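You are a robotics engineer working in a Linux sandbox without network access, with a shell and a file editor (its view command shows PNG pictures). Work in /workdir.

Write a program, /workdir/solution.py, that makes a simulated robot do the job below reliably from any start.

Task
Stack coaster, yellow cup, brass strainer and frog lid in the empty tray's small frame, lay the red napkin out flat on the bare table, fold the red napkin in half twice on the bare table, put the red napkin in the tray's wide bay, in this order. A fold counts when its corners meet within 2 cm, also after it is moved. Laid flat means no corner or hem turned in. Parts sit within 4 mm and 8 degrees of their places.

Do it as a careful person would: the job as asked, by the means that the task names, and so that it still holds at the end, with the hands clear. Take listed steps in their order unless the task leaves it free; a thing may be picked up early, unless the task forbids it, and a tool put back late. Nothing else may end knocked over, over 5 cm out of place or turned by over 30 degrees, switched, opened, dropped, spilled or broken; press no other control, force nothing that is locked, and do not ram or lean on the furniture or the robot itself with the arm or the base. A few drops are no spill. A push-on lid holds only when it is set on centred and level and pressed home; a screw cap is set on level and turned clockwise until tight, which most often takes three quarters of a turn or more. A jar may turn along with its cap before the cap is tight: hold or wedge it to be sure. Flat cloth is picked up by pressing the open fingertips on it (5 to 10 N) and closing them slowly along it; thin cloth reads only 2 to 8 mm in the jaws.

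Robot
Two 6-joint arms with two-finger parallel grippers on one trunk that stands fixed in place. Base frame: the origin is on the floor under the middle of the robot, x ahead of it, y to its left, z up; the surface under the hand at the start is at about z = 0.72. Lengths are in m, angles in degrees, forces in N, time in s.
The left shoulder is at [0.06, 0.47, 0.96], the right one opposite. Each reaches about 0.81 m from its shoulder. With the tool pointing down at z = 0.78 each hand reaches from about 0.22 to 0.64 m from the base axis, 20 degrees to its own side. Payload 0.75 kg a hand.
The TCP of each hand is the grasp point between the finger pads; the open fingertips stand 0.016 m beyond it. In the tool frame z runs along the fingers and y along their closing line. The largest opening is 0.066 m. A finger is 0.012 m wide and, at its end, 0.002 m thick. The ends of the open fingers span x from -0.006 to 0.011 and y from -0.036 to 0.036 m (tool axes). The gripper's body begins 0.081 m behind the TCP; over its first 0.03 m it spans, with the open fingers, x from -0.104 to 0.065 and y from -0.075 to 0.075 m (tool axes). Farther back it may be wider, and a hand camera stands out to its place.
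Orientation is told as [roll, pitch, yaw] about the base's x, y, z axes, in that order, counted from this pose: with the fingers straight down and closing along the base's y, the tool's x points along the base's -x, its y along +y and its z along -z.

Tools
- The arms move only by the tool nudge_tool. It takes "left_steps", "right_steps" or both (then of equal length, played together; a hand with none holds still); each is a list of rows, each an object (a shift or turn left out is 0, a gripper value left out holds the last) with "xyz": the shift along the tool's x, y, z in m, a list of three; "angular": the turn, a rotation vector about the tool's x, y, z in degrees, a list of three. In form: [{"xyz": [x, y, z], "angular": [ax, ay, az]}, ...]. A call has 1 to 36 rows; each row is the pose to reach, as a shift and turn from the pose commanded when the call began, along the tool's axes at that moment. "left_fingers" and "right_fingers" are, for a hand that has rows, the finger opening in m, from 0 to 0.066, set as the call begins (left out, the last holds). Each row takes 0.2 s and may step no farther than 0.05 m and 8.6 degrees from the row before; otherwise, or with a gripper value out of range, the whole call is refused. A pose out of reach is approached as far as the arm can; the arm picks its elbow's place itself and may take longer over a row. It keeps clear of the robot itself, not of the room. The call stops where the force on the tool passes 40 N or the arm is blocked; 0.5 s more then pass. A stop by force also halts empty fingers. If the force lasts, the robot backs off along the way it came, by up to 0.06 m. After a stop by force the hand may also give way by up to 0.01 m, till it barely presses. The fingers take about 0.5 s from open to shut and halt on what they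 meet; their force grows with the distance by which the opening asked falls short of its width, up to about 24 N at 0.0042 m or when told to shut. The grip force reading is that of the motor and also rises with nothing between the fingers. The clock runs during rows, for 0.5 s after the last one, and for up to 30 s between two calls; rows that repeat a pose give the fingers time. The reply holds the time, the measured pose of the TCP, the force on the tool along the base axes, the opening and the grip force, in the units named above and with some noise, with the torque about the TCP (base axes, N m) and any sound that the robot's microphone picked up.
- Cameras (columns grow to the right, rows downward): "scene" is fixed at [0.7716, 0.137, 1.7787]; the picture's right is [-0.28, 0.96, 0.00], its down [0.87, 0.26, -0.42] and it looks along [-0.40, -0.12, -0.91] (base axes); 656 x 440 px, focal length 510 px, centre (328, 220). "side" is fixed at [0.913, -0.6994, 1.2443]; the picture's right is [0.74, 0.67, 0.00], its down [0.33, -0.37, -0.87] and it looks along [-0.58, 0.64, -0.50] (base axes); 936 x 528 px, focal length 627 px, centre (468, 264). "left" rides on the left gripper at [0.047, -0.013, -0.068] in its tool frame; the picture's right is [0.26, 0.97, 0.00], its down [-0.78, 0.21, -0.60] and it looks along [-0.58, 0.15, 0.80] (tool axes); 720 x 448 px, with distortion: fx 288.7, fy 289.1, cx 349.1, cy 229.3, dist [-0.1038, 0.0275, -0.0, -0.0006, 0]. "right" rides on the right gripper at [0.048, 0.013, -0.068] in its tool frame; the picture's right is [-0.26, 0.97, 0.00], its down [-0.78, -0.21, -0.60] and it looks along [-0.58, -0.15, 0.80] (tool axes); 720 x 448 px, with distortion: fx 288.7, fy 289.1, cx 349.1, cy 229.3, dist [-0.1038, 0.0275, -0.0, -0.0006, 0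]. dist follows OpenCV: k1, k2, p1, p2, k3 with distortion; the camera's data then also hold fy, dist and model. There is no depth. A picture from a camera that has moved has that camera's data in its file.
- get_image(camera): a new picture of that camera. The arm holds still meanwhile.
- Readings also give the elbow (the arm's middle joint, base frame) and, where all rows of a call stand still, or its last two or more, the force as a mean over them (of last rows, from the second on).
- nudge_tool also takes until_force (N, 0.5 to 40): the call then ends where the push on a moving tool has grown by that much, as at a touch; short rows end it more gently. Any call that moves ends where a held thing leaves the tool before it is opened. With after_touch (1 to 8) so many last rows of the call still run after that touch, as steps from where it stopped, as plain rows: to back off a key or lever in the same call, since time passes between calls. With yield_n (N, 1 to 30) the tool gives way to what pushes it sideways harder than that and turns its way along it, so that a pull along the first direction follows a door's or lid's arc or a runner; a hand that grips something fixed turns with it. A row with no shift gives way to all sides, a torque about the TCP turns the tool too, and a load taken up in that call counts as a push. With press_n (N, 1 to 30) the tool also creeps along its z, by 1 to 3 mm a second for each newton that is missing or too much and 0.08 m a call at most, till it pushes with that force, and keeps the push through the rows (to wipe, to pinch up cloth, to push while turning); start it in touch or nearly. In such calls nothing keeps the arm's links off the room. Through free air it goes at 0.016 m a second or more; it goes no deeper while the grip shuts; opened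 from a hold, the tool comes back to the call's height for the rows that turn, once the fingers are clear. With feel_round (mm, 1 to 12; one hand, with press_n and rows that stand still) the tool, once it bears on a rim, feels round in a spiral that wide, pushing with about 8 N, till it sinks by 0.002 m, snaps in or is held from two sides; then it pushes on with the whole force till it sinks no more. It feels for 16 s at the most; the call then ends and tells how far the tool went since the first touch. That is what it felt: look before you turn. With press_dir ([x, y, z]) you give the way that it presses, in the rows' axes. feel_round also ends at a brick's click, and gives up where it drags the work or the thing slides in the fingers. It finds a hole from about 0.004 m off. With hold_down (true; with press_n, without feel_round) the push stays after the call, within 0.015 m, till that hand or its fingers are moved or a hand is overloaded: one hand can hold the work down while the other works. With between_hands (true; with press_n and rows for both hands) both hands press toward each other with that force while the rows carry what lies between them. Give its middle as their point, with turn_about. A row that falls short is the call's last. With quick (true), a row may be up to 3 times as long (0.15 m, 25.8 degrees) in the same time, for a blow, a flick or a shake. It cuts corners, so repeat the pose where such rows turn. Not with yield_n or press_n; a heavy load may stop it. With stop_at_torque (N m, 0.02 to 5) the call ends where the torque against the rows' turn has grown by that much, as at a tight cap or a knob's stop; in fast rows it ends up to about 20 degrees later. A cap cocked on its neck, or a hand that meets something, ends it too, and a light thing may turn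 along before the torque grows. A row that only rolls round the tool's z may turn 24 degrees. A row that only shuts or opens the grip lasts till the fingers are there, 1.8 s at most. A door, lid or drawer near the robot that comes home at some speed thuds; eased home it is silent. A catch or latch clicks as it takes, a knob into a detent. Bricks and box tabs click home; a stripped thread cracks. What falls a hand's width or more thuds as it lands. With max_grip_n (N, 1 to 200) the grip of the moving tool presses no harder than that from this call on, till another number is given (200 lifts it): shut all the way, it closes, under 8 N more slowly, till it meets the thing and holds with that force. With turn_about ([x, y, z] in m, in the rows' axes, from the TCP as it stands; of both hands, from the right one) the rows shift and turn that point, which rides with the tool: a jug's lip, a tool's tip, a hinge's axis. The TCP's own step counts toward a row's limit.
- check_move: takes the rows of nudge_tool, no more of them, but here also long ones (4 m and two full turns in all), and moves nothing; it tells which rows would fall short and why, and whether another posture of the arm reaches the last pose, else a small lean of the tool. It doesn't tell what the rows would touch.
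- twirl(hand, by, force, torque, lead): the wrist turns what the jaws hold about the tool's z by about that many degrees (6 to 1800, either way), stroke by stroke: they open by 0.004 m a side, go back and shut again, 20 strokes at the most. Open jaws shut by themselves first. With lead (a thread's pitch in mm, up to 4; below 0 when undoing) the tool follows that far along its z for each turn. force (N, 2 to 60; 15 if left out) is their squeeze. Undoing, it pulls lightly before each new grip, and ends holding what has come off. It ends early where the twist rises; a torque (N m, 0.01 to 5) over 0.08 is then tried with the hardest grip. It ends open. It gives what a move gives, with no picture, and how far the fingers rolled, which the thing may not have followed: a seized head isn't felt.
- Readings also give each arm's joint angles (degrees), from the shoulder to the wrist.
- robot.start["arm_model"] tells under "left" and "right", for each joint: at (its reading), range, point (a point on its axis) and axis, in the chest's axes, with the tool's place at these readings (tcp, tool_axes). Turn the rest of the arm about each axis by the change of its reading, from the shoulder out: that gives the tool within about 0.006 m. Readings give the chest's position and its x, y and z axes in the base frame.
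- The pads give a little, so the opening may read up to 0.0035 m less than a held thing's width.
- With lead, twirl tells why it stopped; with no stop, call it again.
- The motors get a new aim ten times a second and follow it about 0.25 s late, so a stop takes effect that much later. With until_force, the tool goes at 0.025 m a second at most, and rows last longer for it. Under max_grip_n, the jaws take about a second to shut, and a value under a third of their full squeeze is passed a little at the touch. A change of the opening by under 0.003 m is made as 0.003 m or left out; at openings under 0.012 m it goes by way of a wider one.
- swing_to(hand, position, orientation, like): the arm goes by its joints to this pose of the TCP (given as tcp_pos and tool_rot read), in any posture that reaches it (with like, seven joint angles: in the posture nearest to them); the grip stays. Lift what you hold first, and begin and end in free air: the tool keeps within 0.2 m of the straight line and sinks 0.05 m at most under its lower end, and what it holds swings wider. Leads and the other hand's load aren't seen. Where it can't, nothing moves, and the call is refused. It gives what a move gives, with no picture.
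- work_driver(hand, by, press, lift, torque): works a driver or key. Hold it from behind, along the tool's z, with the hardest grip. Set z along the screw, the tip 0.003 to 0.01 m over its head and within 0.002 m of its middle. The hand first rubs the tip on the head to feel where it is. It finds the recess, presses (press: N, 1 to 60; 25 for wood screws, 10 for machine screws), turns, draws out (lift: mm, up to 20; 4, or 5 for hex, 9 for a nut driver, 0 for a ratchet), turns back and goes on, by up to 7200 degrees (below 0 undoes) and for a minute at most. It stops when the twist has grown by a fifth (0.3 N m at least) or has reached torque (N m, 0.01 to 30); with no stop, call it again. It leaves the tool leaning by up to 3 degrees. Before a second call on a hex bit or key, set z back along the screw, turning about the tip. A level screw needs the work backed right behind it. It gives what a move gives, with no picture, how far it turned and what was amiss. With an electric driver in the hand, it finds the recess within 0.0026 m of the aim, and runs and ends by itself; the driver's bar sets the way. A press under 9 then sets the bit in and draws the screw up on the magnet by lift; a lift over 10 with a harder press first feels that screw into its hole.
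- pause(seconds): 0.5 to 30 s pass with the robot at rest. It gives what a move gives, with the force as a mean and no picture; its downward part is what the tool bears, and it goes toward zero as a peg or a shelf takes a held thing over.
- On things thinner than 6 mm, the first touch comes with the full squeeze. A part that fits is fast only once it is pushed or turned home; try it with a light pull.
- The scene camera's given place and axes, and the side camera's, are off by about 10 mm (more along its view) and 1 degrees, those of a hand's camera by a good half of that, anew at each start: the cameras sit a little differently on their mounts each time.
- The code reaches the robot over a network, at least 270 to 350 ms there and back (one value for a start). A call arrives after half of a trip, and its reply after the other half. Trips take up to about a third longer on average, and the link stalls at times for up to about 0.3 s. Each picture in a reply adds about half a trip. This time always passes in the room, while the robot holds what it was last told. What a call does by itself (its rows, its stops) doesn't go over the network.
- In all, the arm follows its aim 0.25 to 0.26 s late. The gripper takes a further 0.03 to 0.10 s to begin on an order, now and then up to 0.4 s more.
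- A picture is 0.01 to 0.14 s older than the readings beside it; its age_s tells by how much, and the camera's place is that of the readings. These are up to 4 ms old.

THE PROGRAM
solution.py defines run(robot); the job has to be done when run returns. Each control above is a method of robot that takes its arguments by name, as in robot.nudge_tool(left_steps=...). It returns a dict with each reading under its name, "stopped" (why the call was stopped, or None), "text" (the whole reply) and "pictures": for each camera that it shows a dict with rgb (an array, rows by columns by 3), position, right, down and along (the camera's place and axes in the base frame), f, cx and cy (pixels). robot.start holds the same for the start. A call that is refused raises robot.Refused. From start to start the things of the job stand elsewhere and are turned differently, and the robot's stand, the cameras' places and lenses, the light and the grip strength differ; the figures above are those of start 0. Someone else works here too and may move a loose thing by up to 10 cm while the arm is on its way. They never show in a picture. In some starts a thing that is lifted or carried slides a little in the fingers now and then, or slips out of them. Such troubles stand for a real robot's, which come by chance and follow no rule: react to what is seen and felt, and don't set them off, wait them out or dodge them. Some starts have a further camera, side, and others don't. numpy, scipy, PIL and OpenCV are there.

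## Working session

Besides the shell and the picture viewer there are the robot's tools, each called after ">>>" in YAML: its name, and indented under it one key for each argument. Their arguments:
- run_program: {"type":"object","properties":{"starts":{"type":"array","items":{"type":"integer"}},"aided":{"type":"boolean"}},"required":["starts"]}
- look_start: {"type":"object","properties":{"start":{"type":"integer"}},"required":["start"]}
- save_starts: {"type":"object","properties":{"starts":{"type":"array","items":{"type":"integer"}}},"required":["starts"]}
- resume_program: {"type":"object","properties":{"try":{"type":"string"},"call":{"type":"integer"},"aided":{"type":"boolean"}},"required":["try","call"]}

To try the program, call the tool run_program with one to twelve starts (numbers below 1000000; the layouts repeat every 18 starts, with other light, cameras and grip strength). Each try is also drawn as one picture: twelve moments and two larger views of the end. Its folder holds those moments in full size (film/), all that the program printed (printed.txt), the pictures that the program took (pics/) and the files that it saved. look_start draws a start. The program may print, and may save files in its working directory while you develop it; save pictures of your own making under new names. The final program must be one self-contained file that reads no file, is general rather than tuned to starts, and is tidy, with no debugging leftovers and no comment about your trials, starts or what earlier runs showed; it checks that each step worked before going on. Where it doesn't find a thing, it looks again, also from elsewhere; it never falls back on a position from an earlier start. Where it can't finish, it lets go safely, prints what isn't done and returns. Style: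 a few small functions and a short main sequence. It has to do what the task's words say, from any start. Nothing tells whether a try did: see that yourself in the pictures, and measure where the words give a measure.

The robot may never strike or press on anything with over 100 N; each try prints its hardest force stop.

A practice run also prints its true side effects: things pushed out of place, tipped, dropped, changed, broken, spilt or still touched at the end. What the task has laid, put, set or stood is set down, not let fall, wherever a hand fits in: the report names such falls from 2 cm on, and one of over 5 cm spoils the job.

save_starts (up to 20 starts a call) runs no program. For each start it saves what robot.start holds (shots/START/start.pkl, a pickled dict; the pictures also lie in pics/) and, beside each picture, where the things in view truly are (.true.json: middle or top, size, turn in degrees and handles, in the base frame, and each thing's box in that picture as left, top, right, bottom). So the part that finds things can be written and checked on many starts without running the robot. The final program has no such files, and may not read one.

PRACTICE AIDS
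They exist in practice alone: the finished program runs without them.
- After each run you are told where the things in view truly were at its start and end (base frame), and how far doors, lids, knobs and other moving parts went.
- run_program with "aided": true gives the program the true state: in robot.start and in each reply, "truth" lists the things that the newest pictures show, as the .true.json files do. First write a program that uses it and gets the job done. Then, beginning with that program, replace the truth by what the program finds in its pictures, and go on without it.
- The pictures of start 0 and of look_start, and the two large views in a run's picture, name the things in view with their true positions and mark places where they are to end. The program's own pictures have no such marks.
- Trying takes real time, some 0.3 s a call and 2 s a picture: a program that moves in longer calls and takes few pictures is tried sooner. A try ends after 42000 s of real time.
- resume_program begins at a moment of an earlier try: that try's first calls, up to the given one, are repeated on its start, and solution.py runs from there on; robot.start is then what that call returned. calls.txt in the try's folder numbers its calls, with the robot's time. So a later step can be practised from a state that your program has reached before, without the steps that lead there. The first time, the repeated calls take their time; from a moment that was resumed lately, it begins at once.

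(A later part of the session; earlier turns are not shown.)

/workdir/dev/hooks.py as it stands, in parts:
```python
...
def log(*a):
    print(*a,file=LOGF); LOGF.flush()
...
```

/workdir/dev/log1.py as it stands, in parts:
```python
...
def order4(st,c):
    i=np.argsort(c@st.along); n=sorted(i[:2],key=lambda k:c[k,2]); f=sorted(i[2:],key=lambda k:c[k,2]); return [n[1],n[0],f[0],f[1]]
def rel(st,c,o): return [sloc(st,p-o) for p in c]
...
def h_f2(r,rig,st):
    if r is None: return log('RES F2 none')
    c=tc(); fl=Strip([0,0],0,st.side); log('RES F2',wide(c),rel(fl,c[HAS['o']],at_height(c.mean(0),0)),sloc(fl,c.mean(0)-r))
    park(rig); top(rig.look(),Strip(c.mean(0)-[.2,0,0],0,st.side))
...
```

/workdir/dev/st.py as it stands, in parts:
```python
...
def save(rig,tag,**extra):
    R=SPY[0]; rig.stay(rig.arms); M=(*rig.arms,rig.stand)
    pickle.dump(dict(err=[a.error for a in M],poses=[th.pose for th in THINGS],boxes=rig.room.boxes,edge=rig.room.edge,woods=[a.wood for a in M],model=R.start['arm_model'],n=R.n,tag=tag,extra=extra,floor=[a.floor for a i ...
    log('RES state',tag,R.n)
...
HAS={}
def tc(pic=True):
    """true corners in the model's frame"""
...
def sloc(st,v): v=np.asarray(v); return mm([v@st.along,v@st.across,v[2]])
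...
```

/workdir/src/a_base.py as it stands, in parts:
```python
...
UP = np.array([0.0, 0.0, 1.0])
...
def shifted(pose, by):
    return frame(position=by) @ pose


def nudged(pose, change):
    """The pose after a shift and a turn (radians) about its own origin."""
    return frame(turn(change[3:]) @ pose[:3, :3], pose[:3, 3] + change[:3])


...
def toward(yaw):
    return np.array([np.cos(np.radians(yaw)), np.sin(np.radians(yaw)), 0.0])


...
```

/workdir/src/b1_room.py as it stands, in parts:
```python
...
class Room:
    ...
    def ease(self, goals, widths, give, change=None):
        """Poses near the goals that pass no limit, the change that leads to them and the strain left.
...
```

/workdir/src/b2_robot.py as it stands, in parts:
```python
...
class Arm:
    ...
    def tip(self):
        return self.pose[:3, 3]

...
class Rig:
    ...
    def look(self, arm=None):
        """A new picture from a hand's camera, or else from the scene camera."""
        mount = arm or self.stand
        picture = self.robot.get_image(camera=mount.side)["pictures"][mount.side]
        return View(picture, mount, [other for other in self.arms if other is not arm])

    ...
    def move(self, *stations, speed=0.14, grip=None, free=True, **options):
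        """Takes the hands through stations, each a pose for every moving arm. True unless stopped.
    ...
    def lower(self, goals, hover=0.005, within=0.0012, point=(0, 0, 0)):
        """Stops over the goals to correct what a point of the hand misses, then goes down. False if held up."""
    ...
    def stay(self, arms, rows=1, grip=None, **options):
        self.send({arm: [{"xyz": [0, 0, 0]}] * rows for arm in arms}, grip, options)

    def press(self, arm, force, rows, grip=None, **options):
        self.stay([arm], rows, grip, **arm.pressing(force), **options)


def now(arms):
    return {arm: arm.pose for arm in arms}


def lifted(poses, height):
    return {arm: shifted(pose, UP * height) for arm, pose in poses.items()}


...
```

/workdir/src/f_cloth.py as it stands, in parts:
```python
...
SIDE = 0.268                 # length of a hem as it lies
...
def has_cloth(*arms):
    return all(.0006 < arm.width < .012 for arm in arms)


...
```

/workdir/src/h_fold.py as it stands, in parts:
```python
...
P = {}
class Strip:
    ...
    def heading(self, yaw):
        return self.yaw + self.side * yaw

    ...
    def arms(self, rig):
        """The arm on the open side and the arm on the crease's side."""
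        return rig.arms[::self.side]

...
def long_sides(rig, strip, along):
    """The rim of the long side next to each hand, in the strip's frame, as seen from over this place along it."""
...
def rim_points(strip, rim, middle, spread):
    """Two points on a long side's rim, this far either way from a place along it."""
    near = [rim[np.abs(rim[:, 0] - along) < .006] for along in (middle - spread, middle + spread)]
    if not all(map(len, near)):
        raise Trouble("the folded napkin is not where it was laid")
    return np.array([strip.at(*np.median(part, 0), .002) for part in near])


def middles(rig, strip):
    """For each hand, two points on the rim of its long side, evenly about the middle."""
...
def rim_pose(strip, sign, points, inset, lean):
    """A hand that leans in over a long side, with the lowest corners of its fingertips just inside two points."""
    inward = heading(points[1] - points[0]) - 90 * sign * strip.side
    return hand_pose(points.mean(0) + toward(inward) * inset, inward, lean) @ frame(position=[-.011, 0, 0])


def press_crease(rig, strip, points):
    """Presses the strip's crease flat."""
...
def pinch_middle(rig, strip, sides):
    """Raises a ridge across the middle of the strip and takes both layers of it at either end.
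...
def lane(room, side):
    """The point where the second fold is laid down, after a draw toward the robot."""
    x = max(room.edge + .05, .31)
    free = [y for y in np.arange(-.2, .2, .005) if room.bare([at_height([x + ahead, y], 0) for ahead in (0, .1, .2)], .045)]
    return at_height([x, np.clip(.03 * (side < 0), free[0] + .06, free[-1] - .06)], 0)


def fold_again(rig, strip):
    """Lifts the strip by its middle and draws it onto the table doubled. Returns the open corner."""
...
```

```bash
cd /workdir && cat src/h_fold.py dev/st.py dev/log1.py dev/x11.py build.sh r.sh; diff runs/097_start1/solution.py solution.py
```

```text
# ---------------------------------------------------------------- folding the napkin
P = {}


class Strip:
    """A frame along the open edge of the once folded napkin, from near to far; mirrored if side is -1."""

    def __init__(self, origin, yaw, side):
        self.origin, self.yaw, self.side = at_height(origin, 0), yaw, side
        self.along, self.across = toward(yaw), toward(self.heading(90))

    def heading(self, yaw):
        return self.yaw + self.side * yaw

    def at(self, along, across, height=0.0):
        return self.origin + self.along * along + self.across * across + UP * height

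    def arms(self, rig):
        """The arm on the open side and the arm on the crease's side."""
        return rig.arms[::self.side]

    def local(self, points):
        return (points - self.origin) @ np.c_[self.along, self.across]


def plan_strip(rig):
    """The place for the first fold from which the hands reach all further steps most easily."""
    def cost(strip):
        opener, creaser = strip.arms(rig)
        reaches = [(opener, .255, -.15, .62, .76), (opener, .255, -.014, .55, .69), (opener, .134, 0, .55, .66),
                   (creaser, .014, .06, .62, .76), (creaser, .014, -.014, .55, .69), (creaser, .134, -.13, .55, .66),
                   (creaser, .225, -.13, .58, .69)]
        return sum((max(0, norm((strip.at(along, across) - arm.shoulder)[:2]) - easy) / (hard - easy)) ** 2
                   for arm, along, across, easy, hard in reaches) + ((strip.yaw * strip.side - 20) / 60) ** 2

    def fits(strip):
        edges = [[strip.at(along, across) for along in np.linspace(0, SIDE, 9)] for across in (0, -SIDE / 2, .055)]
        return (strip.at(0, 0)[0] > .26 and rig.room.bare(edges[0] + edges[1], .035)
                and max(rig.room.top_near(point, .005) for point in edges[2]) == TABLE)

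    strips = [Strip([x, y], yaw, side) for x in rig.room.edge + np.arange(.037, .14, .012) for yaw in range(-45, 46, 5)
              for y in np.arange(DISH.place[1] + .1, TRAY.place[1] - .16, .012) for side in (1, -1)]
    strip = next(filter(fits, sorted(strips, key=cost)), None)
    if strip is None:
        raise Trouble("no room on the table to fold the napkin")
    return strip


def hang_and_land(rig, start, strip):
    """Lifts the held hem, turns it to the strip and draws the napkin's lower half onto the table there."""
    middle, yaw = strip.at(SIDE / 2, 0), strip.heading(-90)
    first, last = start + [.05, 0, 0], middle - toward(yaw) * .06
    turning = [hem(rig, first + (last - first) * [share, share ** 2, 0], yaw * share, 0, .29)
               for share in np.linspace(1 / 6, 1, 6)]
    rig.steer(lifted(now(rig.arms), .04), hem(rig, start, 0, .03, .18), *turning, give=(0.002, 15, 20, 15), free=False)
    rig.steer(hem(rig, middle, yaw, -.055, .27, half=HOLD + P.get('pull', .007)), give=(0.001, 15, 20, 15), speed=0.05, free=False)
    half = norm(rig.left.tip - rig.right.tip) / 2 - P.get('slack', 0)
    rig.steer(*[hem(rig, middle, yaw, *station, half) for station in ((-.05, .245, 10), (0, .22, 10), (.07, .195, -20))],
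              give=(0.001, 15, 20, 15), speed=0.1)
    return half


def lower_corners(rig, guesses, within):
    """The corners that lie on the table under the hands, each from the nearest camera that shows it."""
    views, found = [rig.look(arm) for arm in (*rig.arms, None)], []
    for guess in guesses:
        tips = (Outline(view, guess, within + .03, .002).tip_near(guess, within, span=16, widest=115)
                for view in sorted(views, key=lambda view: norm(view.pose[:3, 3] - guess)))
        found.append(next(filter(None, tips), [guess])[0])
    return np.array(found)


def fold_once(rig, corners):
    """Folds the flat napkin in half and returns the strip's frame."""
    strip, yaw = plan_strip(rig), heading(corners[0] - corners[1]) - 90
    if not pinch_corners(rig, {rig.left: (corners[0], yaw - 45), rig.right: (corners[1], yaw + 45)}):
        return None
    half = hang_and_land(rig, corners[:2].mean(0), strip)
    ends = [strip.at(SIDE, 0), strip.origin][::strip.side]
    for within, way in ((.06, [(.09, .18, 0), (.16, .09, 10), (.133, .105, 10)]), (.06, [(.093, .095, 0), (.05, .068, -15)]),
                        (.025, [(.031, .043, 0), (P.get('s1', .012), P.get('z1', .014), 10)])):
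        ends = lower_corners(rig, ends, within)
        rig.steer(*[hem(rig, ends.mean(0), heading(ends[0] - ends[1]) - 90, *station, half) for station in way], speed=within + .01)
    let_go(rig, rig.arms)
    far, near = ends[::strip.side]
    return Strip(near, heading(far - near), strip.side)


def long_sides(rig, strip, along):
    """The rim of the long side next to each hand, in the strip's frame, as seen from over this place along it."""
    sides = dict(zip(strip.arms(rig), (1, -1)))
    rig.travel({arm: aimed(strip.at(along, (sign - 1) * .065), strip.heading(-90 * sign), 10, .09)
                for arm, sign in sides.items()}, over=.07, grip=.06)
    rims = {}
    for arm, sign in sides.items():
        outline = Outline(rig.look(arm), strip.at(along, -.065), .12, .0035 - .0015 * sign)
        rim = strip.local(outline.rim[outline.real])
        rims[arm] = rim[sign * (rim[:, 1] + .065) > .025]
    return rims


def rim_points(strip, rim, middle, spread):
    """Two points on a long side's rim, this far either way from a place along it."""
    near = [rim[np.abs(rim[:, 0] - along) < .006] for along in (middle - spread, middle + spread)]
    if not all(map(len, near)):
        raise Trouble("the folded napkin is not where it was laid")
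    return np.array([strip.at(*np.median(part, 0), .002) for part in near])


def middles(rig, strip):
    """For each hand, two points on the rim of its long side, evenly about the middle."""
    near, far, between_ = (long_sides(rig, strip, along) for along in (.015, SIDE - .015, SIDE / 2))
    found, HAS['ends'] = {}, []
    for arm, sign in zip(strip.arms(rig), (1, -1)):
        ends = [max(rim[arm], key=lambda point: point @ [way, .3 * sign], default=[0])[0] for rim, way in ((near, -1), (far, 1))]
        found[arm] = rim_points(strip, between_[arm], np.mean(ends) + P.get('mid', 0), .027)
        HAS['ends'].append(mm(ends))
    return found


def rim_pose(strip, sign, points, inset, lean):
    """A hand that leans in over a long side, with the lowest corners of its fingertips just inside two points."""
    inward = heading(points[1] - points[0]) - 90 * sign * strip.side
    return hand_pose(points.mean(0) + toward(inward) * inset, inward, lean) @ frame(position=[-.011, 0, 0])


def press_crease(rig, strip, points):
    """Presses the strip's crease flat."""
    arm = strip.arms(rig)[1]
    for along in (0, -.09, .09):
        goal = {arm: rim_pose(strip, -1, points + unit(points[1] - points[0]) * along, .005, 15)}
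        rig.steer(lifted(goal, .035), give=LEVEL, grip=.045)
        rig.steer(goal, give=LEVEL, speed=0.04, free=False)
        rig.press(arm, 10, 4)
        rig.steer(lifted(goal, .035))


def pinch_middle(rig, strip, sides):
    """Raises a ridge across the middle of the strip and takes both layers of it at either end.

    Fingertips on the open edge draw up only the top layer. The pinch on the crease then brings
    the bottom layer up inside that pleat.
    """
    opener, creaser = strip.arms(rig)
    goals = rig.ease([{opener: rim_pose(strip, 1, sides[opener], P.get('in', .005), 30),
                       creaser: rim_pose(strip, -1, sides[creaser], P.get('inc', .008), 25)}], (0, 0, 15, 2), .06)[0][0]
    rig.stay([opener], grip=P.get('w', .046), max_grip_n=200)
    rig.move(lifted(goals, .03))
    rig.lower(goals, hover=.014, within=.001)
    for arm in goals:
        rig.press(arm, 7, 4)
    rig.press(opener, 7, 2, grip=P.get('w2', .018))
    over = shifted(opener.pose, UP * .006)
    rig.move({opener: over}, speed=0.03)
    rig.press(creaser, 7, 2, grip=0)
    rig.look(opener)
    rig.move({opener: shifted(over, -strip.across * .013), creaser: shifted(creaser.pose, UP * .006)}, speed=0.03)
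    rig.stay([opener], grip=0)
    return has_cloth(opener, creaser)


def lane(room, side):
    """The point where the second fold is laid down, after a draw toward the robot."""
    x = max(room.edge + .05, .31)
    free = [y for y in np.arange(-.2, .2, .005) if room.bare([at_height([x + ahead, y], 0) for ahead in (0, .1, .2)], .045)]
    return at_height([x, np.clip(.03 * (side < 0), free[0] + .06, free[-1] - .06)], 0)


def fold_again(rig, strip):
    """Lifts the strip by its middle and draws it onto the table doubled. Returns the open corner."""
    press_crease(rig, strip, rim_points(strip, long_sides(rig, strip, SIDE / 2)[strip.arms(rig)[1]], SIDE / 2, .08))
    if not pinch_middle(rig, strip, middles(rig, strip)):
        return None
    held, end = now(rig.arms), lane(rig.room, strip.side)
    line = rig.left.tip - rig.right.tip
    start = level(at_height(rig.right.tip + line / 2, 0), heading(line) - 90)

    def hands(ahead, height, tilt):
        moved = {arm: level(end + [ahead, 0, height]) @ np.linalg.inv(start) @ pose for arm, pose in held.items()}
        return {arm: nudged(pose, [0, 0, 0, 0, -np.radians(tilt), 0]) for arm, pose in moved.items()}

    rig.steer(lifted(held, .05), lifted(held, .14), speed=0.08)
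    rig.steer(hands(.22, .15, 10), hands(.22, .125, 10), speed=0.1)
    rig.steer(hands(.165, .095, 10), hands(.11, .08, 15), hands(.055, .055, 20), hands(0, .02, 25), speed=0.06)
    rig.stay(rig.arms, grip=.025)
    rig.steer({arm: shifted(arm.pose, [-.005, 0, .03]) for arm in rig.arms}, speed=0.05)
    rig.steer(lifted(now(rig.arms), .05), give=FREE)
    return end + [.115, .07 * strip.side, 0]


def pat(rig, arm, tip, outward, floor=0.0):
    """Presses the tips at an open corner down."""
    goal = rig.ease([{arm: hand_pose(at_height(tip - toward(outward) * .012, floor + .012), outward)}], HELD, 0)[0][0]
    rig.steer(lifted(goal, .04), grip=.012)
    rig.move(goal, speed=0.05, free=False)
    rig.press(arm, 4, 4)
    rig.steer(lifted(goal, .05))


def stow(rig, tip, outward):
    """Takes the folded napkin by its open corner and lays it in the tray's wide bay."""
    arm = rig.left
    park(rig, [rig.right])
    found = close_ups(rig, {arm: (tip, outward)}, .064)
    if not found:
        return False
    tip = found[arm][0]
    if not sweep(rig, {arm: stance(rig, arm, tip, outward + 180, .064, .033, 0, True)[1](tip)}, .064):
        return False
    grip, inward = arm.pose, -toward(outward)
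    rig.steer(*[{arm: shifted(grip, UP * rise + inward * back)} for rise, back in ((.04, 0), (.13, .03), (.22, .07))],
              free=False)
    bay, yaw = apply(TRAY.pose, [0, .044, 0]), TRAY.yaw - 45

    def hand(ahead, height, lean=15):
        return {arm: hand_pose(at_height(bay + toward(yaw) * ahead, height), yaw, lean)}

    rig.steer(lifted(now([arm]), .09), hand(-.035, .316), hand(-.125, .226, 0), free=False)
    rig.steer(hand(-.115, .176, 0), hand(-.075, .151), hand(-.01, .121), hand(.052, .061, 25), speed=0.1, free=False)
    rig.steer(hand(.084, .021, 25), speed=0.05, free=False)
    held = has_cloth(arm)
    let_go(rig, [arm], .04)
    return held
# ---- states and cloth logging
def skey(r): return f"/workdir/states/{r['t']:.1f}_{r['left_joint angles'][0]:.0f}_{r['right_joint angles'][1]:.0f}.pkl"
def save(rig,tag,**extra):
    R=SPY[0]; rig.stay(rig.arms); M=(*rig.arms,rig.stand)
    pickle.dump(dict(err=[a.error for a in M],poses=[th.pose for th in THINGS],boxes=rig.room.boxes,edge=rig.room.edge,woods=[a.wood for a in M],model=R.start['arm_model'],n=R.n,tag=tag,extra=extra,floor=[a.floor for a in rig.arms],play=[a.play for a in rig.arms],sent=[a.sent for a in rig.arms]),open(skey(R.last),'wb'))
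    log('RES state',tag,R.n)
def begin(robot,force=None):
    R=Spy(robot); SPY.append(R)
    if R.start['t']<1: return R,Rig(R),None,{}
    import glob
    key=lambda f:np.array([float(x) for x in f.split('/')[-1][:-4].split('_')])
    fs=sorted(glob.glob('/workdir/states/*.pkl'),key=lambda f:np.abs(key(f)-key(skey(R.start))).sum())
    if force: fs=glob.glob(f'/workdir/states/{force}*.pkl')
    log('state file',fs[0],skey(R.start))
    S=pickle.load(open(fs[0],'rb')); R.start=dict(R.start); R.start['arm_model']=S['model']; rig=Rig(R); R.n=S['n']
    for a,e,w in zip((*rig.arms,rig.stand),S['err'],S['woods']): a.error,a.wood=e,w
    for th,p in zip(THINGS,S['poses']): th.put(p)
    for a,p,s in zip(rig.arms,S.get('play',[]),S.get('sent',[])):
        if not force: a.play,a.sent=p,s
    for a,f in zip(rig.arms,S.get('floor',[])): a.floor=f
    rig.room.boxes,rig.room.edge=S['boxes'],S['edge']
    return R,rig,S['tag'],S['extra']
HAS={}
def tc(pic=True):
    """true corners in the model's frame"""
    R=SPY[0]
    if pic:
        if HAS.get('side',True):
            try: R.get_image(camera='side')
            except Exception: HAS['side']=False; R.n-=0
        if not HAS.get('side',True): R.get_image(camera='scene')
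    if 'red napkin' not in R.T: return np.zeros((4,3))
    g=(TRAY.place-tfoot(TRAY))*[1,1,0]
    return np.array(R.T['red napkin']['own_corners'])+np.nan_to_num(g)
def tn(): t=SPY[0].T.get('red napkin',{}); return t.get('lies_open'),t.get('top_z')
def sloc(st,v): v=np.asarray(v); return mm([v@st.along,v@st.across,v[2]])
def nearest(c,p): return int(np.argmin(norm((c-p)[:,:2])))
def wide(c): return int(max(norm(a-b) for a in c for b in c)*1000)
def h_draw(r,rig): c=tc(); log('RES draw',mm(c),tn())
wrapfn('draw_out',h_draw)
def h_over(r,rig,arms=None):
    c=tc(False); log('RES  overview area',round(r.area,4),'tips',[(nearest(c,t[0]),mm(t[0]-c[nearest(c,t[0])])[:2],round(t[1])) for t in r.tips()],tn())
wrapfn('overview',h_over)
def h_close(r,rig,corners,w):
    c=tc(False); log('RES  close',r and [(a.side[0],nearest(c,t[0]),mm(t[0]-c[nearest(c,t[0])]),round(t[1])) for a,t in r.items()])
wrapfn('close_ups',h_close)
def h_sweep(r,rig,goals,w):
    c=tc(); log('RES  sweep',r,[(a.side[0],a.width,show(g),mm(a.tip-g[:3,3]),[mm((p-a.tip)@a.pose[:3,:3]) for p in c if norm(p-a.tip)<.05]) for a,g in goals.items()])
wrapfn('sweep',h_sweep)
def h_spread(r,rig,site): c=tc(); log('RES spread',sides(c),tn())
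wrapfn('spread',h_spread)
def h_lay(r,rig): c=tc(False); log('RES laid',mm(norm(r-np.roll(r,1,0))),mm(norm(r-np.roll(r,2,0))[:2]),'true',*sides(c),tn(),[mm(p-c[nearest(c,p)])[:2] for p in r])
wrapfn('lay_out',h_lay)
def h_plan(r,rig): log('RES strip',r.origin[:2],r.yaw,r.side); HAS['strip']=r
wrapfn('plan_strip',h_plan)
def h_hang(r,rig,start,st): c=tc(); log('RES half',round(r,4),[a.width for a in rig.arms])
wrapfn('hang_and_land',h_hang)
def h_lower(r,rig,g,w):
    c=tc(False); st=HAS['strip']; log('RES lower',[(sloc(st,p-st.origin)[:2],sloc(st,p-c[nearest(c,p)])[:2],'SAME'*int(norm(p-q)<1e-9)) for p,q in zip(r,g)]); HAS['low']=[nearest(c,p) for p in r]
wrapfn('lower_corners',h_lower)
TOPS=[]
def top(view,st,h=.003):
    a,c=np.meshgrid(np.arange(-.03,.31,.0006),np.arange(.04,-.18,-.0006)); pts=st.origin+a[...,None]*st.along+c[...,None]*st.across+UP*h
    im=sample(view.rgb,view.project(pts)).copy()
    for x in np.arange(0,.3,.05): cv2.line(im,(int((x+.03)/.0006),0),(int((x+.03)/.0006),400),(0,255,0),1)
    for y in np.arange(0,-.16,-.05): cv2.line(im,(0,int((.04-y)/.0006)),(600,int((.04-y)/.0006)),(0,255,0),1)
    TOPS.append(im); cv2.imwrite(f'top{len(TOPS)}.png',im[...,::-1])
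def order4(st,c):
    i=np.argsort(c@st.along); n=sorted(i[:2],key=lambda k:c[k,2]); f=sorted(i[2:],key=lambda k:c[k,2]); return [n[1],n[0],f[0],f[1]]
def rel(st,c,o): return [sloc(st,p-o) for p in c]
def h_f1(r,rig,corners):
    if r is None: return log('RES F1 none')
    c=tc(); out=[]
    for b in HAS['low'][::-r.side]:
        t=min((i for i in range(4) if i not in HAS['low']),key=lambda i:norm(c[i]-c[b])); out.append((sloc(r,c[b]-r.origin),sloc(r,c[t]-c[b])))
    log('RES F1 (bottom, top-bottom) near',*out[0],'far',*out[1],round(r.yaw))
wrapfn('fold_once',h_f1)
def h_sides(r,rig,st):
    c=tc(False); HAS.setdefault('o',order4(st,c)); log('RES sides',[sloc(st,p.mean(0)-st.origin)[:2] for p in r.values()],HAS.get('ends'),rel(st,c[HAS['o']],st.origin))
wrapfn('middles',h_sides)
def h_mid(r,rig,st,sd): O,C=st.arms(rig); rig.look(O); c=tc(); log('RES middle',r,O.width,C.width,sloc(st,O.tip-sd[O].mean(0)),sloc(st,C.tip-sd[C].mean(0)),rel(st,c[HAS['o']],O.tip))
wrapfn('pinch_middle',h_mid)
def h_f2(r,rig,st):
    if r is None: return log('RES F2 none')
    c=tc(); fl=Strip([0,0],0,st.side); log('RES F2',wide(c),rel(fl,c[HAS['o']],at_height(c.mean(0),0)),sloc(fl,c.mean(0)-r))
    park(rig); top(rig.look(),Strip(c.mean(0)-[.2,0,0],0,st.side))
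wrapfn('fold_again',h_f2)
def h_pat(r,rig,arm,tip,out,floor=0): c=tc(); log('RES pat',wide(c),mm((c[np.argsort(c[:,2])]-tip)@level([0,0,0],out-45)[:3,:3]))
wrapfn('pat',h_pat)
def h_stow(r,rig,tip,out): park(rig); c=tc(); log('RES STOW',r,wide(c),mm(c[np.argsort(c[:,2])]-apply(TRAY.pose,[0,.044,0])))
wrapfn('stow',h_stow)
def run(robot):
    global HOLD
    P.update(popq() if robot.start['t']>1 else {}); STOP=P.get('stop')
    R,rig,tag,X=begin(robot,P.get('force'))
    try:
        if tag is None:
            survey(rig)
            for p in PARTS: stack(rig,p)
            park(rig); rig.look(); log('RES final',[trel(p)[:2] for p in PARTS]); tag='stacked'; save(rig,tag)
        if tag=='stacked' and STOP!=tag:
            X['corners']=lay_out(rig); tag='laid'; save(rig,tag,**X)
        if tag=='laid' and STOP!=tag:
            st=fold_once(rig,X['corners'])
            if st is None: raise Trouble('f1')
            X['strip']=(st.origin,st.yaw,st.side); tag='once'; save(rig,tag,**X)
        if tag=='once' and STOP!=tag:
            st=Strip(*X['strip']); X['far']=fold_again(rig,st)
            if X['far'] is None: raise Trouble('f2')
            tag='twice'; save(rig,tag,**X)
        if tag=='twice' and STOP!=tag:
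            st=Strip(*X['strip']); stow(rig,X['far'],45*st.side); save(rig,'stowed',**X)
    except Trouble as e: log('RES Trouble',e); tc()
    except Exception: log('RES Error',traceback.format_exc()[-600:])
    dump(R)
#!/bin/sh
# usage: build.sh [dev main]; without argument: the final program
cd /workdir
if [ -n "$1" ]; then cat src/*.py dev/hooks.py "$@" > solution.py; else cat src/*.py > solution.py; fi
python3 -m py_compile solution.py && wc -l solution.py
#!/bin/sh
cd /workdir; for r in $(ls -d runs/* | tail -$1); do echo $r; grep -E "^RES|Error|Trouble|blocked|out of reach" $r/dev.txt $r/printed.txt -h | cut -c1-240; done; python3 tmp/cr.py "$@"
1338,1339c1338,1339
< def long_sides(rig, strip, spread):
<     """For each hand, two points at this spread about the middle of the strip's long side that is next to it."""
---
> def long_sides(rig, strip, along):
>     """The rim of the long side next to each hand, in the strip's frame, as seen from over this place along it."""
1341,1343c1341,1343
<     rig.travel({arm: aimed(strip.at(SIDE / 2, (sign - 1) * .063), strip.heading(-90 * sign), 12, .12)
<                 for arm, sign in sides.items()}, over=.1, grip=.06)
<     found = {}
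---
>     rig.travel({arm: aimed(strip.at(along, (sign - 1) * .065), strip.heading(-90 * sign), 10, .09)
>                 for arm, sign in sides.items()}, over=.07, grip=.06)
>     rims = {}
1345,1354c1345,1366
<         height = .002 if sign > 0 else .006
<         outline = Outline(rig.look(arm), strip.at(SIDE / 2, -.06), .18, height)
<         along, across = strip.local(outline.rim[outline.real]).T
<         ends = [along[np.argmax(way * along + sign * across)] for way in (-1, 1)] if len(along) else [0, 0]
<         marks = np.mean(ends) + np.array([-spread, spread]) / 2
<         near = [across[(np.abs(along - mark) < .006) & (sign * (across + .063) > .02)] for mark in marks]
<         if not (.245 < ends[1] - ends[0] < .3 and all(map(len, near))):
<             return None
<         found[arm] = np.array([strip.at(mark, np.median(part), height) for mark, part in zip(marks, near)])
<         HAS['ends'] = HAS.get('ends', [])[-1:] + [mm(ends)]
---
>         outline = Outline(rig.look(arm), strip.at(along, -.065), .12, .0035 - .0015 * sign)
>         rim = strip.local(outline.rim[outline.real])
>         rims[arm] = rim[sign * (rim[:, 1] + .065) > .025]
>     return rims
> 
> 
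> def rim_points(strip, rim, middle, spread):
>     """Two points on a long side's rim, this far either way from a place along it."""
>     near = [rim[np.abs(rim[:, 0] - along) < .006] for along in (middle - spread, middle + spread)]
>     if not all(map(len, near)):
>         raise Trouble("the folded napkin is not where it was laid")
>     return np.array([strip.at(*np.median(part, 0), .002) for part in near])
> 
> 
> def middles(rig, strip):
>     """For each hand, two points on the rim of its long side, evenly about the middle."""
>     near, far, between_ = (long_sides(rig, strip, along) for along in (.015, SIDE - .015, SIDE / 2))
>     found, HAS['ends'] = {}, []
>     for arm, sign in zip(strip.arms(rig), (1, -1)):
>         ends = [max(rim[arm], key=lambda point: point @ [way, .3 * sign], default=[0])[0] for rim, way in ((near, -1), (far, 1))]
>         found[arm] = rim_points(strip, between_[arm], np.mean(ends) + P.get('mid', 0), .027)
>         HAS['ends'].append(mm(ends))
1378,1379c1390,1391
<     Only the top layer follows fingertips that press on both, so at the open edge they draw up
<     the rim of the bottom layer first, and then reach in over the ridge.
---
>     Fingertips on the open edge draw up only the top layer. The pinch on the crease then brings
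>     the bottom layer up inside that pleat.
1382c1394
<     goals = rig.ease([{opener: rim_pose(strip, 1, sides[opener], P.get('in', .004), 30),
---
>     goals = rig.ease([{opener: rim_pose(strip, 1, sides[opener], P.get('in', .005), 30),
1384c1396,1397
<     rig.move(lifted(goals, .03), grip=.06, max_grip_n=200)
---
>     rig.stay([opener], grip=P.get('w', .046), max_grip_n=200)
>     rig.move(lifted(goals, .03))
1387,1392c1400,1406
<         rig.press(arm, P.get('f', 7), 4)
<     for arm, width in ((creaser, .03), (opener, .014), (creaser, 0)):
<         rig.press(arm, P.get('f', 7), 2, grip=width)
<     over = shifted(opener.pose, UP * .007)
<     rig.move({opener: over}, grip=.022, speed=0.03)
<     rig.move({opener: shifted(over, -strip.across * .014)}, speed=0.03)
---
>         rig.press(arm, 7, 4)
>     rig.press(opener, 7, 2, grip=P.get('w2', .018))
>     over = shifted(opener.pose, UP * .006)
>     rig.move({opener: over}, speed=0.03)
>     rig.press(creaser, 7, 2, grip=0)
>     rig.look(opener)
>     rig.move({opener: shifted(over, -strip.across * .013), creaser: shifted(creaser.pose, UP * .006)}, speed=0.03)
1406,1410c1420,1421
<     sides = long_sides(rig, strip, .18)
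<     if sides:
<         press_crease(rig, strip, sides[strip.arms(rig)[1]])
<         sides = long_sides(rig, strip, .06)
<     if not (sides and pinch_middle(rig, strip, sides)):
---
>     press_crease(rig, strip, rim_points(strip, long_sides(rig, strip, SIDE / 2)[strip.arms(rig)[1]], SIDE / 2, .08))
>     if not pinch_middle(rig, strip, middles(rig, strip)):
1457,1458c1468,1469
<     rig.steer(hand(-.115, .176, 0), hand(-.075, .151), hand(-.015, .121), hand(.04, .061, 25), speed=0.1, free=False)
<     rig.steer(hand(.07, .021, 25), speed=0.05, free=False)
---
>     rig.steer(hand(-.115, .176, 0), hand(-.075, .151), hand(-.01, .121), hand(.052, .061, 25), speed=0.1, free=False)
>     rig.steer(hand(.084, .021, 25), speed=0.05, free=False)
1678,1680c1689,1691
< def h_sides(r,rig,st,sp):
<     c=tc(False); HAS.setdefault('o',order4(st,c)); log('RES sides',r and [rel(st,p,st.origin) for p in r.values()],HAS.get('ends'),rel(st,c[HAS['o']],st.origin))
< wrapfn('long_sides',h_sides)
---
> def h_sides(r,rig,st):
>     c=tc(False); HAS.setdefault('o',order4(st,c)); log('RES sides',[sloc(st,p.mean(0)-st.origin)[:2] for p in r.values()],HAS.get('ends'),rel(st,c[HAS['o']],st.origin))
> wrapfn('middles',h_sides)
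```

```bash
cd /workdir && cat dev/hooks.py tmp/cr.py; for r in 097 098 099; do grep -E "^RES" runs/${r}_start1/dev.txt | cut -c1-260; echo; done; nproc; free -g
```

```text
# ---- dev hooks
import re, pickle, os, time, builtins, traceback
np.set_printoptions(precision=4,suppress=True,linewidth=200)
T0=time.time(); LOGF=open('dev.txt','w')
def log(*a):
    print(*a,file=LOGF); LOGF.flush()
class Spy:
    def __init__(s,robot):
        s.r=robot; s.start=robot.start; s.Refused=robot.Refused; s.n=0; s.T={}; s.last=robot.start; s.see(robot.start); s.pics=[]
    def see(s,r):
        for t in r.get('truth',[]) or []: s.T[t['name']]=t
    def nudge_tool(s,**k):
        s.n+=1; r=s.r.nudge_tool(**k); s.see(r); s.last=r
        hs=[h for h in ('left','right') if h+'_steps' in k]
        log(f"#{s.n} t={r['t']} rt={time.time()-T0:.0f}",len(k[hs[0]+'_steps']),{a:b for a,b in k.items() if 'steps' not in a},*[f"{h[0]}:{r[h+'_tcp_pos']}{r[h+'_tool_rot']} F{r[h+'_force']} w{r[h+'_grip_width']}" for h in hs],r['stopped'] or '',[l for l in r['text'].split('\n') if not re.match(r't:|(left|right)_(tcp_pos|tool_rot|force|torque|grip_width|grip_force|joint angles|elbow):|chest |stops so|\w+ joints allow',l)] or '')
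        return r
    def get_image(s,**k):
        s.n+=1; r=s.r.get_image(**k); s.see(r); log(f'#{s.n} pic',k)
        s.pics.append((s.n,k['camera'],{a:b for a,b in s.last.items() if a not in('pictures','arm_model')},{a:b for a,b in r['pictures'][k['camera']].items() if a!='rgb'},r.get('truth')))
        return r
    def __getattr__(s,a):
        def f(**k):
            s.n+=1; r=getattr(s.r,a)(**k); log(f'#{s.n}',a,r['text'][:300] if a=='check_move' else ''); return r
        return f
def load_cal(rig,run):
    for arm in rig.arms:
        p=pickle.load(open(f'/workdir/{run}/p2_{arm.side}.pkl','rb'))[0]
        arm.error=np.r_[p[:6],p[18:21],p[6:12]]
        arm.error[4]+=p[16]*0.0
def nap(R,*cams):
    for c in cams or ['scene']: R.get_image(camera=c)
    t=R.T['red napkin']; log('NAP',t['own_corners'],t['lies_open'],t['top_z']); return np.array(t['own_corners'])
JL=[]
_move=Rig.move
def _spy_move(self,*st,**k):
    pre={a:(a.joints.copy(),a.play.copy()) for a in st[0]}; ok=_move(self,*st,**k)
    for a,g in st[-1].items():
        log('   miss',a.side[0],((a.tip-g[:3,3])*1000).round(1))
    return ok
Rig.move=_spy_move
def devrig(robot,run='runs/003_start0',start=0):
    R=Spy(robot)
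    if 'arm_model' not in R.start:
        log('no arm model'); R.start=dict(R.start); R.start['arm_model']=pickle.load(open(f'/workdir/shots/{start}/start.pkl','rb'))['arm_model']
    rig=Rig(R)
    if run: load_cal(rig,run)
    import glob,json
    T={t['name']:t for f in glob.glob(f'/workdir/shots/{start}/pics/*.true.json') for t in json.load(open(f))['things']}
    t=np.array(T['guest tray']['centre']); d=T['bamboo dish']; room=rig.room
    room.put('tray',t,[.095,.14,.008]); room.put('stack',[t[0],t[1]-.0915,.775],[.026,.026,.055])
    room.put('dish',d['centre'],[.086,.086,.011],d['yaw']); room.put('crate',[t[0]+.115+.2,t[1]+.04+.2,.875],[.2,.2,.155])
    return R,rig
def diag(c,i):
    d=unit(unit((c[i-1]-c[i])*[1,1,0])+unit((c[(i+1)%4]-c[i])*[1,1,0])); return d
def sides(c): return (norm((c-np.roll(c,-1,0))[:,:2])*1000).round(), (norm((c-np.roll(c,2,0))[:2,:2])*1000).round()
def hview(R,arm): return View(R.get_image(camera=arm.side)['pictures'][arm.side],arm)
def redpts(v,h=.002):
    t=v.tints-v.mount.wood; m=((t[...,0]-t[...,1]>.3)&(v.rgb[...,0]>50)&(t[...,1]<.05)).astype(np.uint8); m=cv2.morphologyEx(m,cv2.MORPH_OPEN,np.ones((3,3)))
    cs=cv2.findContours(m,cv2.RETR_EXTERNAL,cv2.CHAIN_APPROX_NONE)[0]
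    return v.ground(max(cs,key=cv2.contourArea)[:,0],h)
def popq():
    L=open('/workdir/dev/q.txt').read().strip().split('\n'); open('/workdir/dev/q.txt','w').write('\n'.join(L[1:])+'\n'); log('RES Q',L[0]); return eval(L[0])
EDGE=.011; FLOOR={'left':.0005,'right':.005}
def cpose(p,yaw,lean):
    g=hand_pose(np.zeros(3),yaw,lean); return shifted(g,np.array(p)-apply(g,[EDGE,0,0]))
def spose(a,corner,yaw,lean,bite,z=0):
    for le in np.arange(lean,61,2.):
        inn=min(.017,.003/np.tan(np.radians(max(le,1))))
        g=cpose(at_height(np.array([corner[0],corner[1],0])+toward(yaw)*(bite-inn),FLOOR[a.side]+z),yaw,le)
        if norm(apply(g,[0,0,-.216])-a.shoulder)<.572: return g
    log('RES FAR',a.side,corner,yaw,z); return g
def up(G,z): return {a:shifted(g,UP*z) for a,g in G.items()}
def dsweep(R,rig,G,w=.05,press=6,pic=False,**k):
    rig.move(up(G,.06),up(G,.02),grip=w); rig.move(up(G,-.001),speed=.05,free=False)
    for a,g in G.items():
        d0=(a.tip-g[:3,3])*1000
        rig.press(a,press,3); d1=(a.tip-g[:3,3])*1000
        if pic: R.get_image(camera=a.side)
        rig.press(a,press,2,0)
        log('RES sweep',a.side,d0.round(),d1.round(),((a.tip-g[:3,3])*1000).round(),'w',a.width)
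        if pic: R.get_image(camera=a.side)
    return all(a.width>.0006 for a in G)
def pair(rig,mid,psi,half,z,lean,bite=.023,spread=45):
    """poses that put the held corners at mid +- half across heading psi"""
    mid=np.array([mid[0],mid[1],0]); le=lean if np.ndim(lean) else (lean,lean)
    return {a:spose(a,mid+s*half*toward(psi+90),psi-s*spread,l,bite,z) for a,s,l in zip(rig.arms,(1,-1),le)}
def seecorner(R,a,guess,yaw,h=.004,r=.05):
    P=redpts(hview(R,a),h); P=P[norm((P-guess)[:,:2])<r]; p=P[np.argmin(P@toward(yaw))]; log('RES see',a.side,((p-guess)*1000).round()[:2]); return p
def scenepts(R):
    return redpts(View(R.get_image(camera='scene')['pictures']['scene'],Stand()))
def span(rig): return norm(rig.left.tip-rig.right.tip)
def rpose(a,p,yaw,lean):
    """nearest pose in reach"""
    best=None
    for dy in (0,10,-10,20,-20,30,-30,40,-40):
        for le in np.arange(lean,50,3.):
            g=hand_pose(p,yaw+dy,le)
            if norm(apply(g,[0,0,-.216])-a.shoulder)<.57:
                cost=abs(dy)+1.2*(le-lean)
                if best is None or cost<best[0]: best=(cost,g)
                break
    if best is None: log('RES FAR',a.side,p); return g
    return best[1]
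def tips(rig,mid,psi,half,z,lean,spread=45):
    return {a:rpose(a,at_height(np.array([*mid[:2],0])+s*half*toward(psi+90),z+FLOOR[a.side]),psi-s*spread,lean) for a,s in zip(rig.arms,(1,-1))}
def spread4(c): return (max(norm(a-b) for a in c for b in c)*1000).round(), ((c-c.mean(0))*1000).round().tolist()
def tilted(tip,yaw,to,tilt):
    """heading yaw, fingers tilted toward heading `to`"""
    return frame(turn(-toward(to+90)*np.radians(tilt))@hand_pose(tip,yaw)[:3,:3],tip)
def mm(v): return (np.asarray(v)*1000).round().astype(int).tolist()
def loc(v,psi): return mm(np.asarray(v)@level([0,0,0],psi)[:3,:3])
def show(P):
    z=P[:3,2]; return f"hd{heading(P[:3,1])-90:.0f} t{np.degrees(np.arccos(min(1,-z[2]))):.0f}>{heading(z):.0f}"
_ease=Rig.ease
def _spy_ease(self,st,*a,**k):
    e,w=_ease(self,st,*a,**k); log('RES STRAIN' if w>.003 else '   ease',round(w*1000,1),[show(p) for p in e[-1].values()]); return e,w
Rig.ease=_spy_ease
def rolled(a,low,h,tilt,w,cam=1):
    """lower fingertip at low, pointing toward heading h"""
    v=toward(h)*np.cos(np.radians(tilt))+UP*np.sin(np.radians(tilt))
    return tilted(np.array(low)+v*(w/2+.002),h+90*cam,h,tilt)
NAMES={'guest tray':TRAY,'bamboo dish':DISH,'wooden coaster':COASTER,'yellow guest cup':CUP,'brass strainer':STRAINER,'frog lid':LID}

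TN={v:k for k,v in NAMES.items()}; SPY=[]
def tfoot(th):
    t=SPY[0].T.get(TN[th]); return np.array([*t['centre'][:2],t['foot_top_z'][0]]) if t else np.full(3,np.nan)
def trel(th):
    """true foot relative to the true seat"""
    t=SPY[0].T.get(TN[th]); return mm(tfoot(th)-tfoot(TRAY)-[0,-.094,SEAT[th]]),t.get('tilt'),round(wrap(t['yaw']+90,180),1) if th is COASTER else ''
def wrapfn(name,after):
    f=globals()[name]
    def g(*a,**k):
        try: r=f(*a,**k)
        except Trouble as e: log('RES',name,'Trouble',e); raise
        try: after(r,*a,**k)
        except Exception: log('RES hookerr',traceback.format_exc()[-300:])
        return r
    globals()[name]=g
def dump(R): pickle.dump(({k:v for k,v in R.start.items() if k!='pictures'},R.pics),open('log.pkl','wb'))
import sys,glob
from PIL import Image,ImageDraw
# cr.py NRUNS NPICS COLS [pattern] [width]: last pictures; side cropped to the work area
n,k,cols=map(int,sys.argv[1:4]); pat=sys.argv[4].split('|') if len(sys.argv)>4 else ['side']; w=int(sys.argv[5]) if len(sys.argv)>5 else 480; h=int(w*.66)
fs=[f for r in sorted(glob.glob('runs/*'))[-n:] for f in [f for f in sorted(glob.glob(r+'/pics/*.png'),key=lambda f:int(f.split('/')[-1].split('_')[0])) if any(p in f.split('/')[-1] for p in pat)][-k:]]
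W=Image.new('RGB',(w*cols,h*((len(fs)+cols-1)//cols)))
for i,f in enumerate(fs):
    im=Image.open(f); im=im.crop((370,170,700,388)) if 'side' in f else im.crop((120,60,640,403)) if 'scene' not in f else im
    im=im.resize((w,h),Image.LANCZOS); ImageDraw.Draw(im).text((2,2),f[5:8]+' '+f.split('/')[-1][:-4],fill=(0,255,0)); W.paste(im,(w*(i%cols),h*(i//cols)))
W.save('tmp/v.png')
RES Q dict()
RES strip [ 0.2938 -0.0532] -10 -1
RES  close [('l', 1, [2, -3, -3], -28), ('r', 2, [5, 1, 1], 57)]
RES  sweep True [('l', 0.002, 'hd-43 t10>-43', [1, -2, -2], [[17, 0, -4]]), ('r', 0.002, 'hd47 t10>47', [3, 3, -5], [[20, 4, -11]])]
RES half 0.1233 [0.002, 0.0017]
RES lower [([0, 29], [4, -2], ''), ([271, -6], [0, -2], '')]
RES lower [([2, 27], [5, 0], ''), ([264, -33], [-2, -4], '')]
RES lower [([3, 32], [5, -2], ''), ([266, -32], [0, -1], '')]
RES F1 (bottom, top-bottom) near [-5, 5, 1] [10, 0, 0] far [271, 1, 1] [4, 0, 8] 4
RES state once 247
RES sides [[[54, 1, 2], [234, -4, 2]], [[53, -123, 6], [233, -125, 6]]] [[2, 286], [-1, 288]] [[5, 5, 1], [-5, 5, 1], [271, 1, 1], [275, 2, 9]]
RES sides [[[116, 3, 2], [176, 3, 2]], [[113, -136, 6], [173, -133, 6]]] [[1, 292], [5, 281]] [[4, -4, 2], [-5, -1, 1], [272, -5, 1], [279, -5, 10]]
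RES middle True 0.0029 0.0038 [4, -32, 6] [6, 24, -1] [[-110, 33, -4], [-131, 32, -7], [106, 18, -7], [107, 31, -6]]
RES F2 29 [[-15, 9, 6], [11, 7, 4], [3, -14, 2], [1, -1, 6]] [-7, 5, 5]
RES state twice 289
RES  close [('l', 0, [2, 1, -1], 136)]
RES  sweep True [('l', 0.0023, 'hd-45 t15>-45', [-1, -7, -1], [[-10, -3, -12], [4, -2, -12], [-2, -1, -13], [7, -1, -6]])]
RES STOW True 17 [[45, -46, 15], [45, -56, 17], [50, -48, 25], [55, -56, 26]]
RES state stowed 308

RES Q dict()
RES sides [[140, 2], [140, -136]] [[-1, 283], [7, 273]] [[4, -2, 2], [-5, 1, 1], [271, -10, 1], [278, -11, 10]]
RES middle True 0.0017 0.0026 [4, -31, 6] [1, 23, 3] [[-123, 20, -6], [-131, 25, -7], [120, 0, -7], [118, 11, -5]]
RES F2 51 [[-19, 22, 4], [-8, -22, 4], [17, -15, 5], [10, 16, 1]] [1, -34, 4]
RES state twice 357
RES  close [('l', 2, [0, 2, 2], 147)]
RES  sweep True [('l', 0.0026, 'hd-45 t10>-45', [1, -13, 1], [[22, 19, -3], [-2, -1, -7], [-18, -9, 2], [5, 7, 2]])]
RES STOW True 76 [[25, -12, 9], [68, -41, 10], [79, -66, 17], [65, -53, 24]]
RES state stowed 375

RES Q dict(w=.04)
RES sides [[142, 1], [138, -135]] [[0, 285], [4, 272]] [[4, 0, 2], [-4, 5, 1], [273, -10, 1], [280, -13, 10]]
RES middle True 0.0017 0.0032 [1, -30, 8] [0, 22, 3] [[-111, 24, -9], [-145, 12, -9], [126, -3, -9], [119, 5, -4]]
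RES F2 155 [[-34, 56, 5], [16, -2, 1], [22, -89, 1], [-4, 36, 1]] [23, -75, 2]
RES state twice 356
RES  close None
RES STOW False 155 [[75, -327, 1], [55, -365, 1], [81, -240, 1], [25, -385, 5]]
RES state stowed 361

2
               total        used        free      shared  buff/cache   available
Mem:               3           0           3           0           0           3
Swap:              0           0           0
```

```bash
cd /workdir && cp -r src bak/src_099 && python3 - <<'E'
import re
s=open('src/h_fold.py').read()
a=s.index('def pinch_middle'); b=s.index('def lane')
s=s[:a]+'''def pinch_middle(rig, strip, sides):
    """Raises a ridge across the middle of the strip by its crease, and takes its other end too."""
    opener, creaser = strip.arms(rig)
    goals = rig.ease([{opener: rim_pose(strip, 1, sides[opener], P.get('in', .018), P.get('ol', 25)),
                       creaser: rim_pose(strip, -1, sides[creaser], P.get('inc', .008), 25)}], (0, 0, 15, 2), .06)[0][0]
    rig.move(lifted(goals, .03), grip=.06, max_grip_n=200)
    rig.lower({creaser: goals[creaser]}, hover=.014, within=.001)
    rig.press(creaser, 7, 4)
    rig.press(creaser, 7, 2, grip=0)
    DBG(rig, strip, 'pinched')
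    rig.move({creaser: nudged(creaser.pose, np.r_[UP * P.get('lift', .025), -toward(strip.heading(90) + 90) * np.radians(P.get('pitch', 0))])}, speed=0.04)
    DBG(rig, strip, 'lifted')
    rig.lower({opener: shifted(goals[opener], UP * P.get('gz', .005))}, hover=.014, within=.001)
    DBG(rig, strip, 'over')
    if P.get('gp'):
        rig.press(opener, P['gp'], 3)
        rig.press(opener, P['gp'], 2, grip=0)
    else:
        rig.stay([opener], grip=0)
    return has_cloth(opener, creaser)


'''+s[b:]
s=s.replace('''    press_crease(rig, strip, rim_points(strip, long_sides(rig, strip, SIDE / 2)[strip.arms(rig)[1]], SIDE / 2, .08))
    if not pinch_middle(rig, strip, middles(rig, strip)):
        return None
    held, end = now(rig.arms), lane(rig.room, strip.side)
''','''    if sides is None:
        press_crease(rig, strip, rim_points(strip, long_sides(rig, strip, SIDE / 2)[strip.arms(rig)[1]], SIDE / 2, .08))
        sides = middles(rig, strip)
        save(rig, 'once', strip=(strip.origin, strip.yaw, strip.side), sides=[sides[arm] for arm in rig.arms])
    if not pinch_middle(rig, strip, sides):
        return None
    low = min(arm.tip[2] for arm in rig.arms)
    held, end = {arm: shifted(arm.pose, UP * (low - arm.tip[2])) for arm in rig.arms}, lane(rig.room, strip.side)
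''').replace('def fold_again(rig, strip):','def fold_again(rig, strip, sides=None):')
open('src/h_fold.py','w').write(s)
s=open('dev/x11.py').read()
s=s.replace("X['far']=fold_again(rig,st)","X['far']=fold_again(rig,st,X.get('sides') and dict(zip(rig.arms,X['sides'])))")
open('dev/x11.py','w').write(s)
s=open('dev/log1.py').read()
s=s.replace("def h_f2(r,rig,st):","def h_f2(r,rig,st,sd=None):")
s+='''
def DBG(rig,st,name):
    O,C=st.arms(rig); rig.look(O); c=tc(); HAS.setdefault('o',order4(st,c)); log('RES',name,O.width,C.width,sloc(st,O.tip-st.origin),sloc(st,C.tip-st.origin),rel(st,c[HAS['o']],st.origin))
'''
open('dev/log1.py','w').write(s)
E
printf "dict(stop='twice',lift=.025)\n" > dev/q.txt; ./build.sh dev/st.py dev/log1.py dev/x11.py
```

```text
1731 solution.py
```

>>> resume_program:
  try: "runs/097_start1"
  call: 306
  aided: true

```text
start 1: the program ran to its end; ended at 633 s after 53 calls; force stops 0; side effects: none; picture: runs/100_start1/film.png
truly, at the start (base frame, m): wooden coaster middle [0.575, 0.3, 0.728], turned -81.0 degrees; yellow guest cup middle [0.564, 0.192, 0.745], turned -87.0 degrees; brass strainer middle [0.48, 0.098, 0.736], turned -136.0 degrees; frog lid middle [0.374, 0.106, 0.737], turned -177.0 degrees; red napkin middle [0.407, -0.265, 0.738], its own corners [[0.317, -0.209, 0.749], [0.343, -0.345, 0.748], [0.499, -0.321, 0.725], [0.462, -0.175, 0.73]], 31% lying open; bare table top [0.493, 0.04, 0.72], turned -90.0 degrees; tray's wide bay top [0.385, 0.364, 0.726], turned -90.0 degrees; bamboo dish middle [0.41, -0.265, 0.731], turned -77.0 degrees; guest tray middle [0.385, 0.32, 0.728], turned -90.0 degrees; spare wooden slat middle [0.692, 0.385, 0.886], turned -90.0 degrees; white tea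 cup middle [0.702, 0.458, 0.872], turned 145.0 degrees
truly, at the end (base frame, m): wooden coaster middle [0.384, 0.22, 0.734], turned -90.0 degrees; yellow guest cup middle [0.385, 0.22, 0.765], turned -167.0 degrees; brass strainer middle [0.386, 0.221, 0.784], turned -131.0 degrees; frog lid middle [0.386, 0.222, 0.811], turned -155.0 degrees; red napkin middle [0.344, 0.032, 0.727], its own corners [[0.432, -0.007, 0.721], [0.395, -0.033, 0.722], [0.417, -0.033, 0.722], [0.418, -0.021, 0.721]], 27% lying open; bare table top [0.493, 0.04, 0.72], turned -90.0 degrees; tray's wide bay top [0.385, 0.36, 0.726], turned -90.0 degrees; guest tray middle [0.385, 0.316, 0.728], turned -90.0 degrees; bamboo dish middle [0.41, -0.265, 0.731], turned -77.0 degrees
truly, parts that move: tea scale tare button slides from 0 (shut) to 2 (open) mm: -0 at the start, -0 to -0 on the way, -0 at the end
```

```bash
cd /workdir && ./r.sh 1 10 4 'side|right' 440; tail -50 $(ls -d runs/* | tail -1)/calls.txt | cut -c1-60 | head -30
```

```text
runs/100_start1
RES Q dict(stop='twice',lift=.025)
RES sides [[141, 2], [142, -134]] [[-1, 283], [4, 279]] [[3, 0, 2], [-5, 5, 1], [271, -6, 1], [278, -10, 11]]
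RES state once 332
RES pinched 0.0603 0.0032 [143, -25, 38] [145, -108, 5] [[6, -22, 2], [-2, -18, 1], [268, -22, 1], [272, -28, 11]]
RES lifted 0.0603 0.0026 [143, -25, 37] [139, -115, 15] [[5, -25, 2], [-3, -21, 1], [258, -25, 1], [262, -31, 11]]
RES over 0.0603 0.0026 [142, -27, 14] [138, -116, 16] [[5, -26, 2], [-3, -21, 1], [258, -25, 1], [262, -31, 11]]
RES middle True 0.0029 0.0026 [1, -29, 11] [-3, 18, 15] [[-110, 24, -12], [-142, 10, -12], [103, 9, -12], [106, 14, -9]]
RES F2 45 [[-21, 10, 2], [16, -16, 1], [2, -2, 1], [1, 10, 2]] [-6, -21, 2]
RES state twice 359
310 555.4 s get_image
311 557.2 s nudge_tool
312 559.1 s nudge_tool
313 560.8 s nudge_tool
314 562.2 s nudge_tool
315 564.3 s nudge_tool
316 566.2 s nudge_tool
317 567.8 s nudge_tool
318 569.1 s nudge_tool
319 572.0 s nudge_tool
320 573.8 s nudge_tool
321 575.5 s nudge_tool
322 576.7 s nudge_tool
323 580.7 s nudge_tool
324 581.0 s get_image
325 581.5 s get_image
326 585.4 s nudge_tool
327 585.7 s get_image
328 586.2 s get_image
329 588.6 s nudge_tool
330 588.9 s get_image
331 589.4 s get_image
332 590.7 s nudge_tool
333 592.6 s nudge_tool
334 594.0 s nudge_tool
335 595.6 s nudge_tool
336 597.3 s nudge_tool
337 600.3 s nudge_tool
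338 600.6 s get_image
339 601.1 s get_image
```

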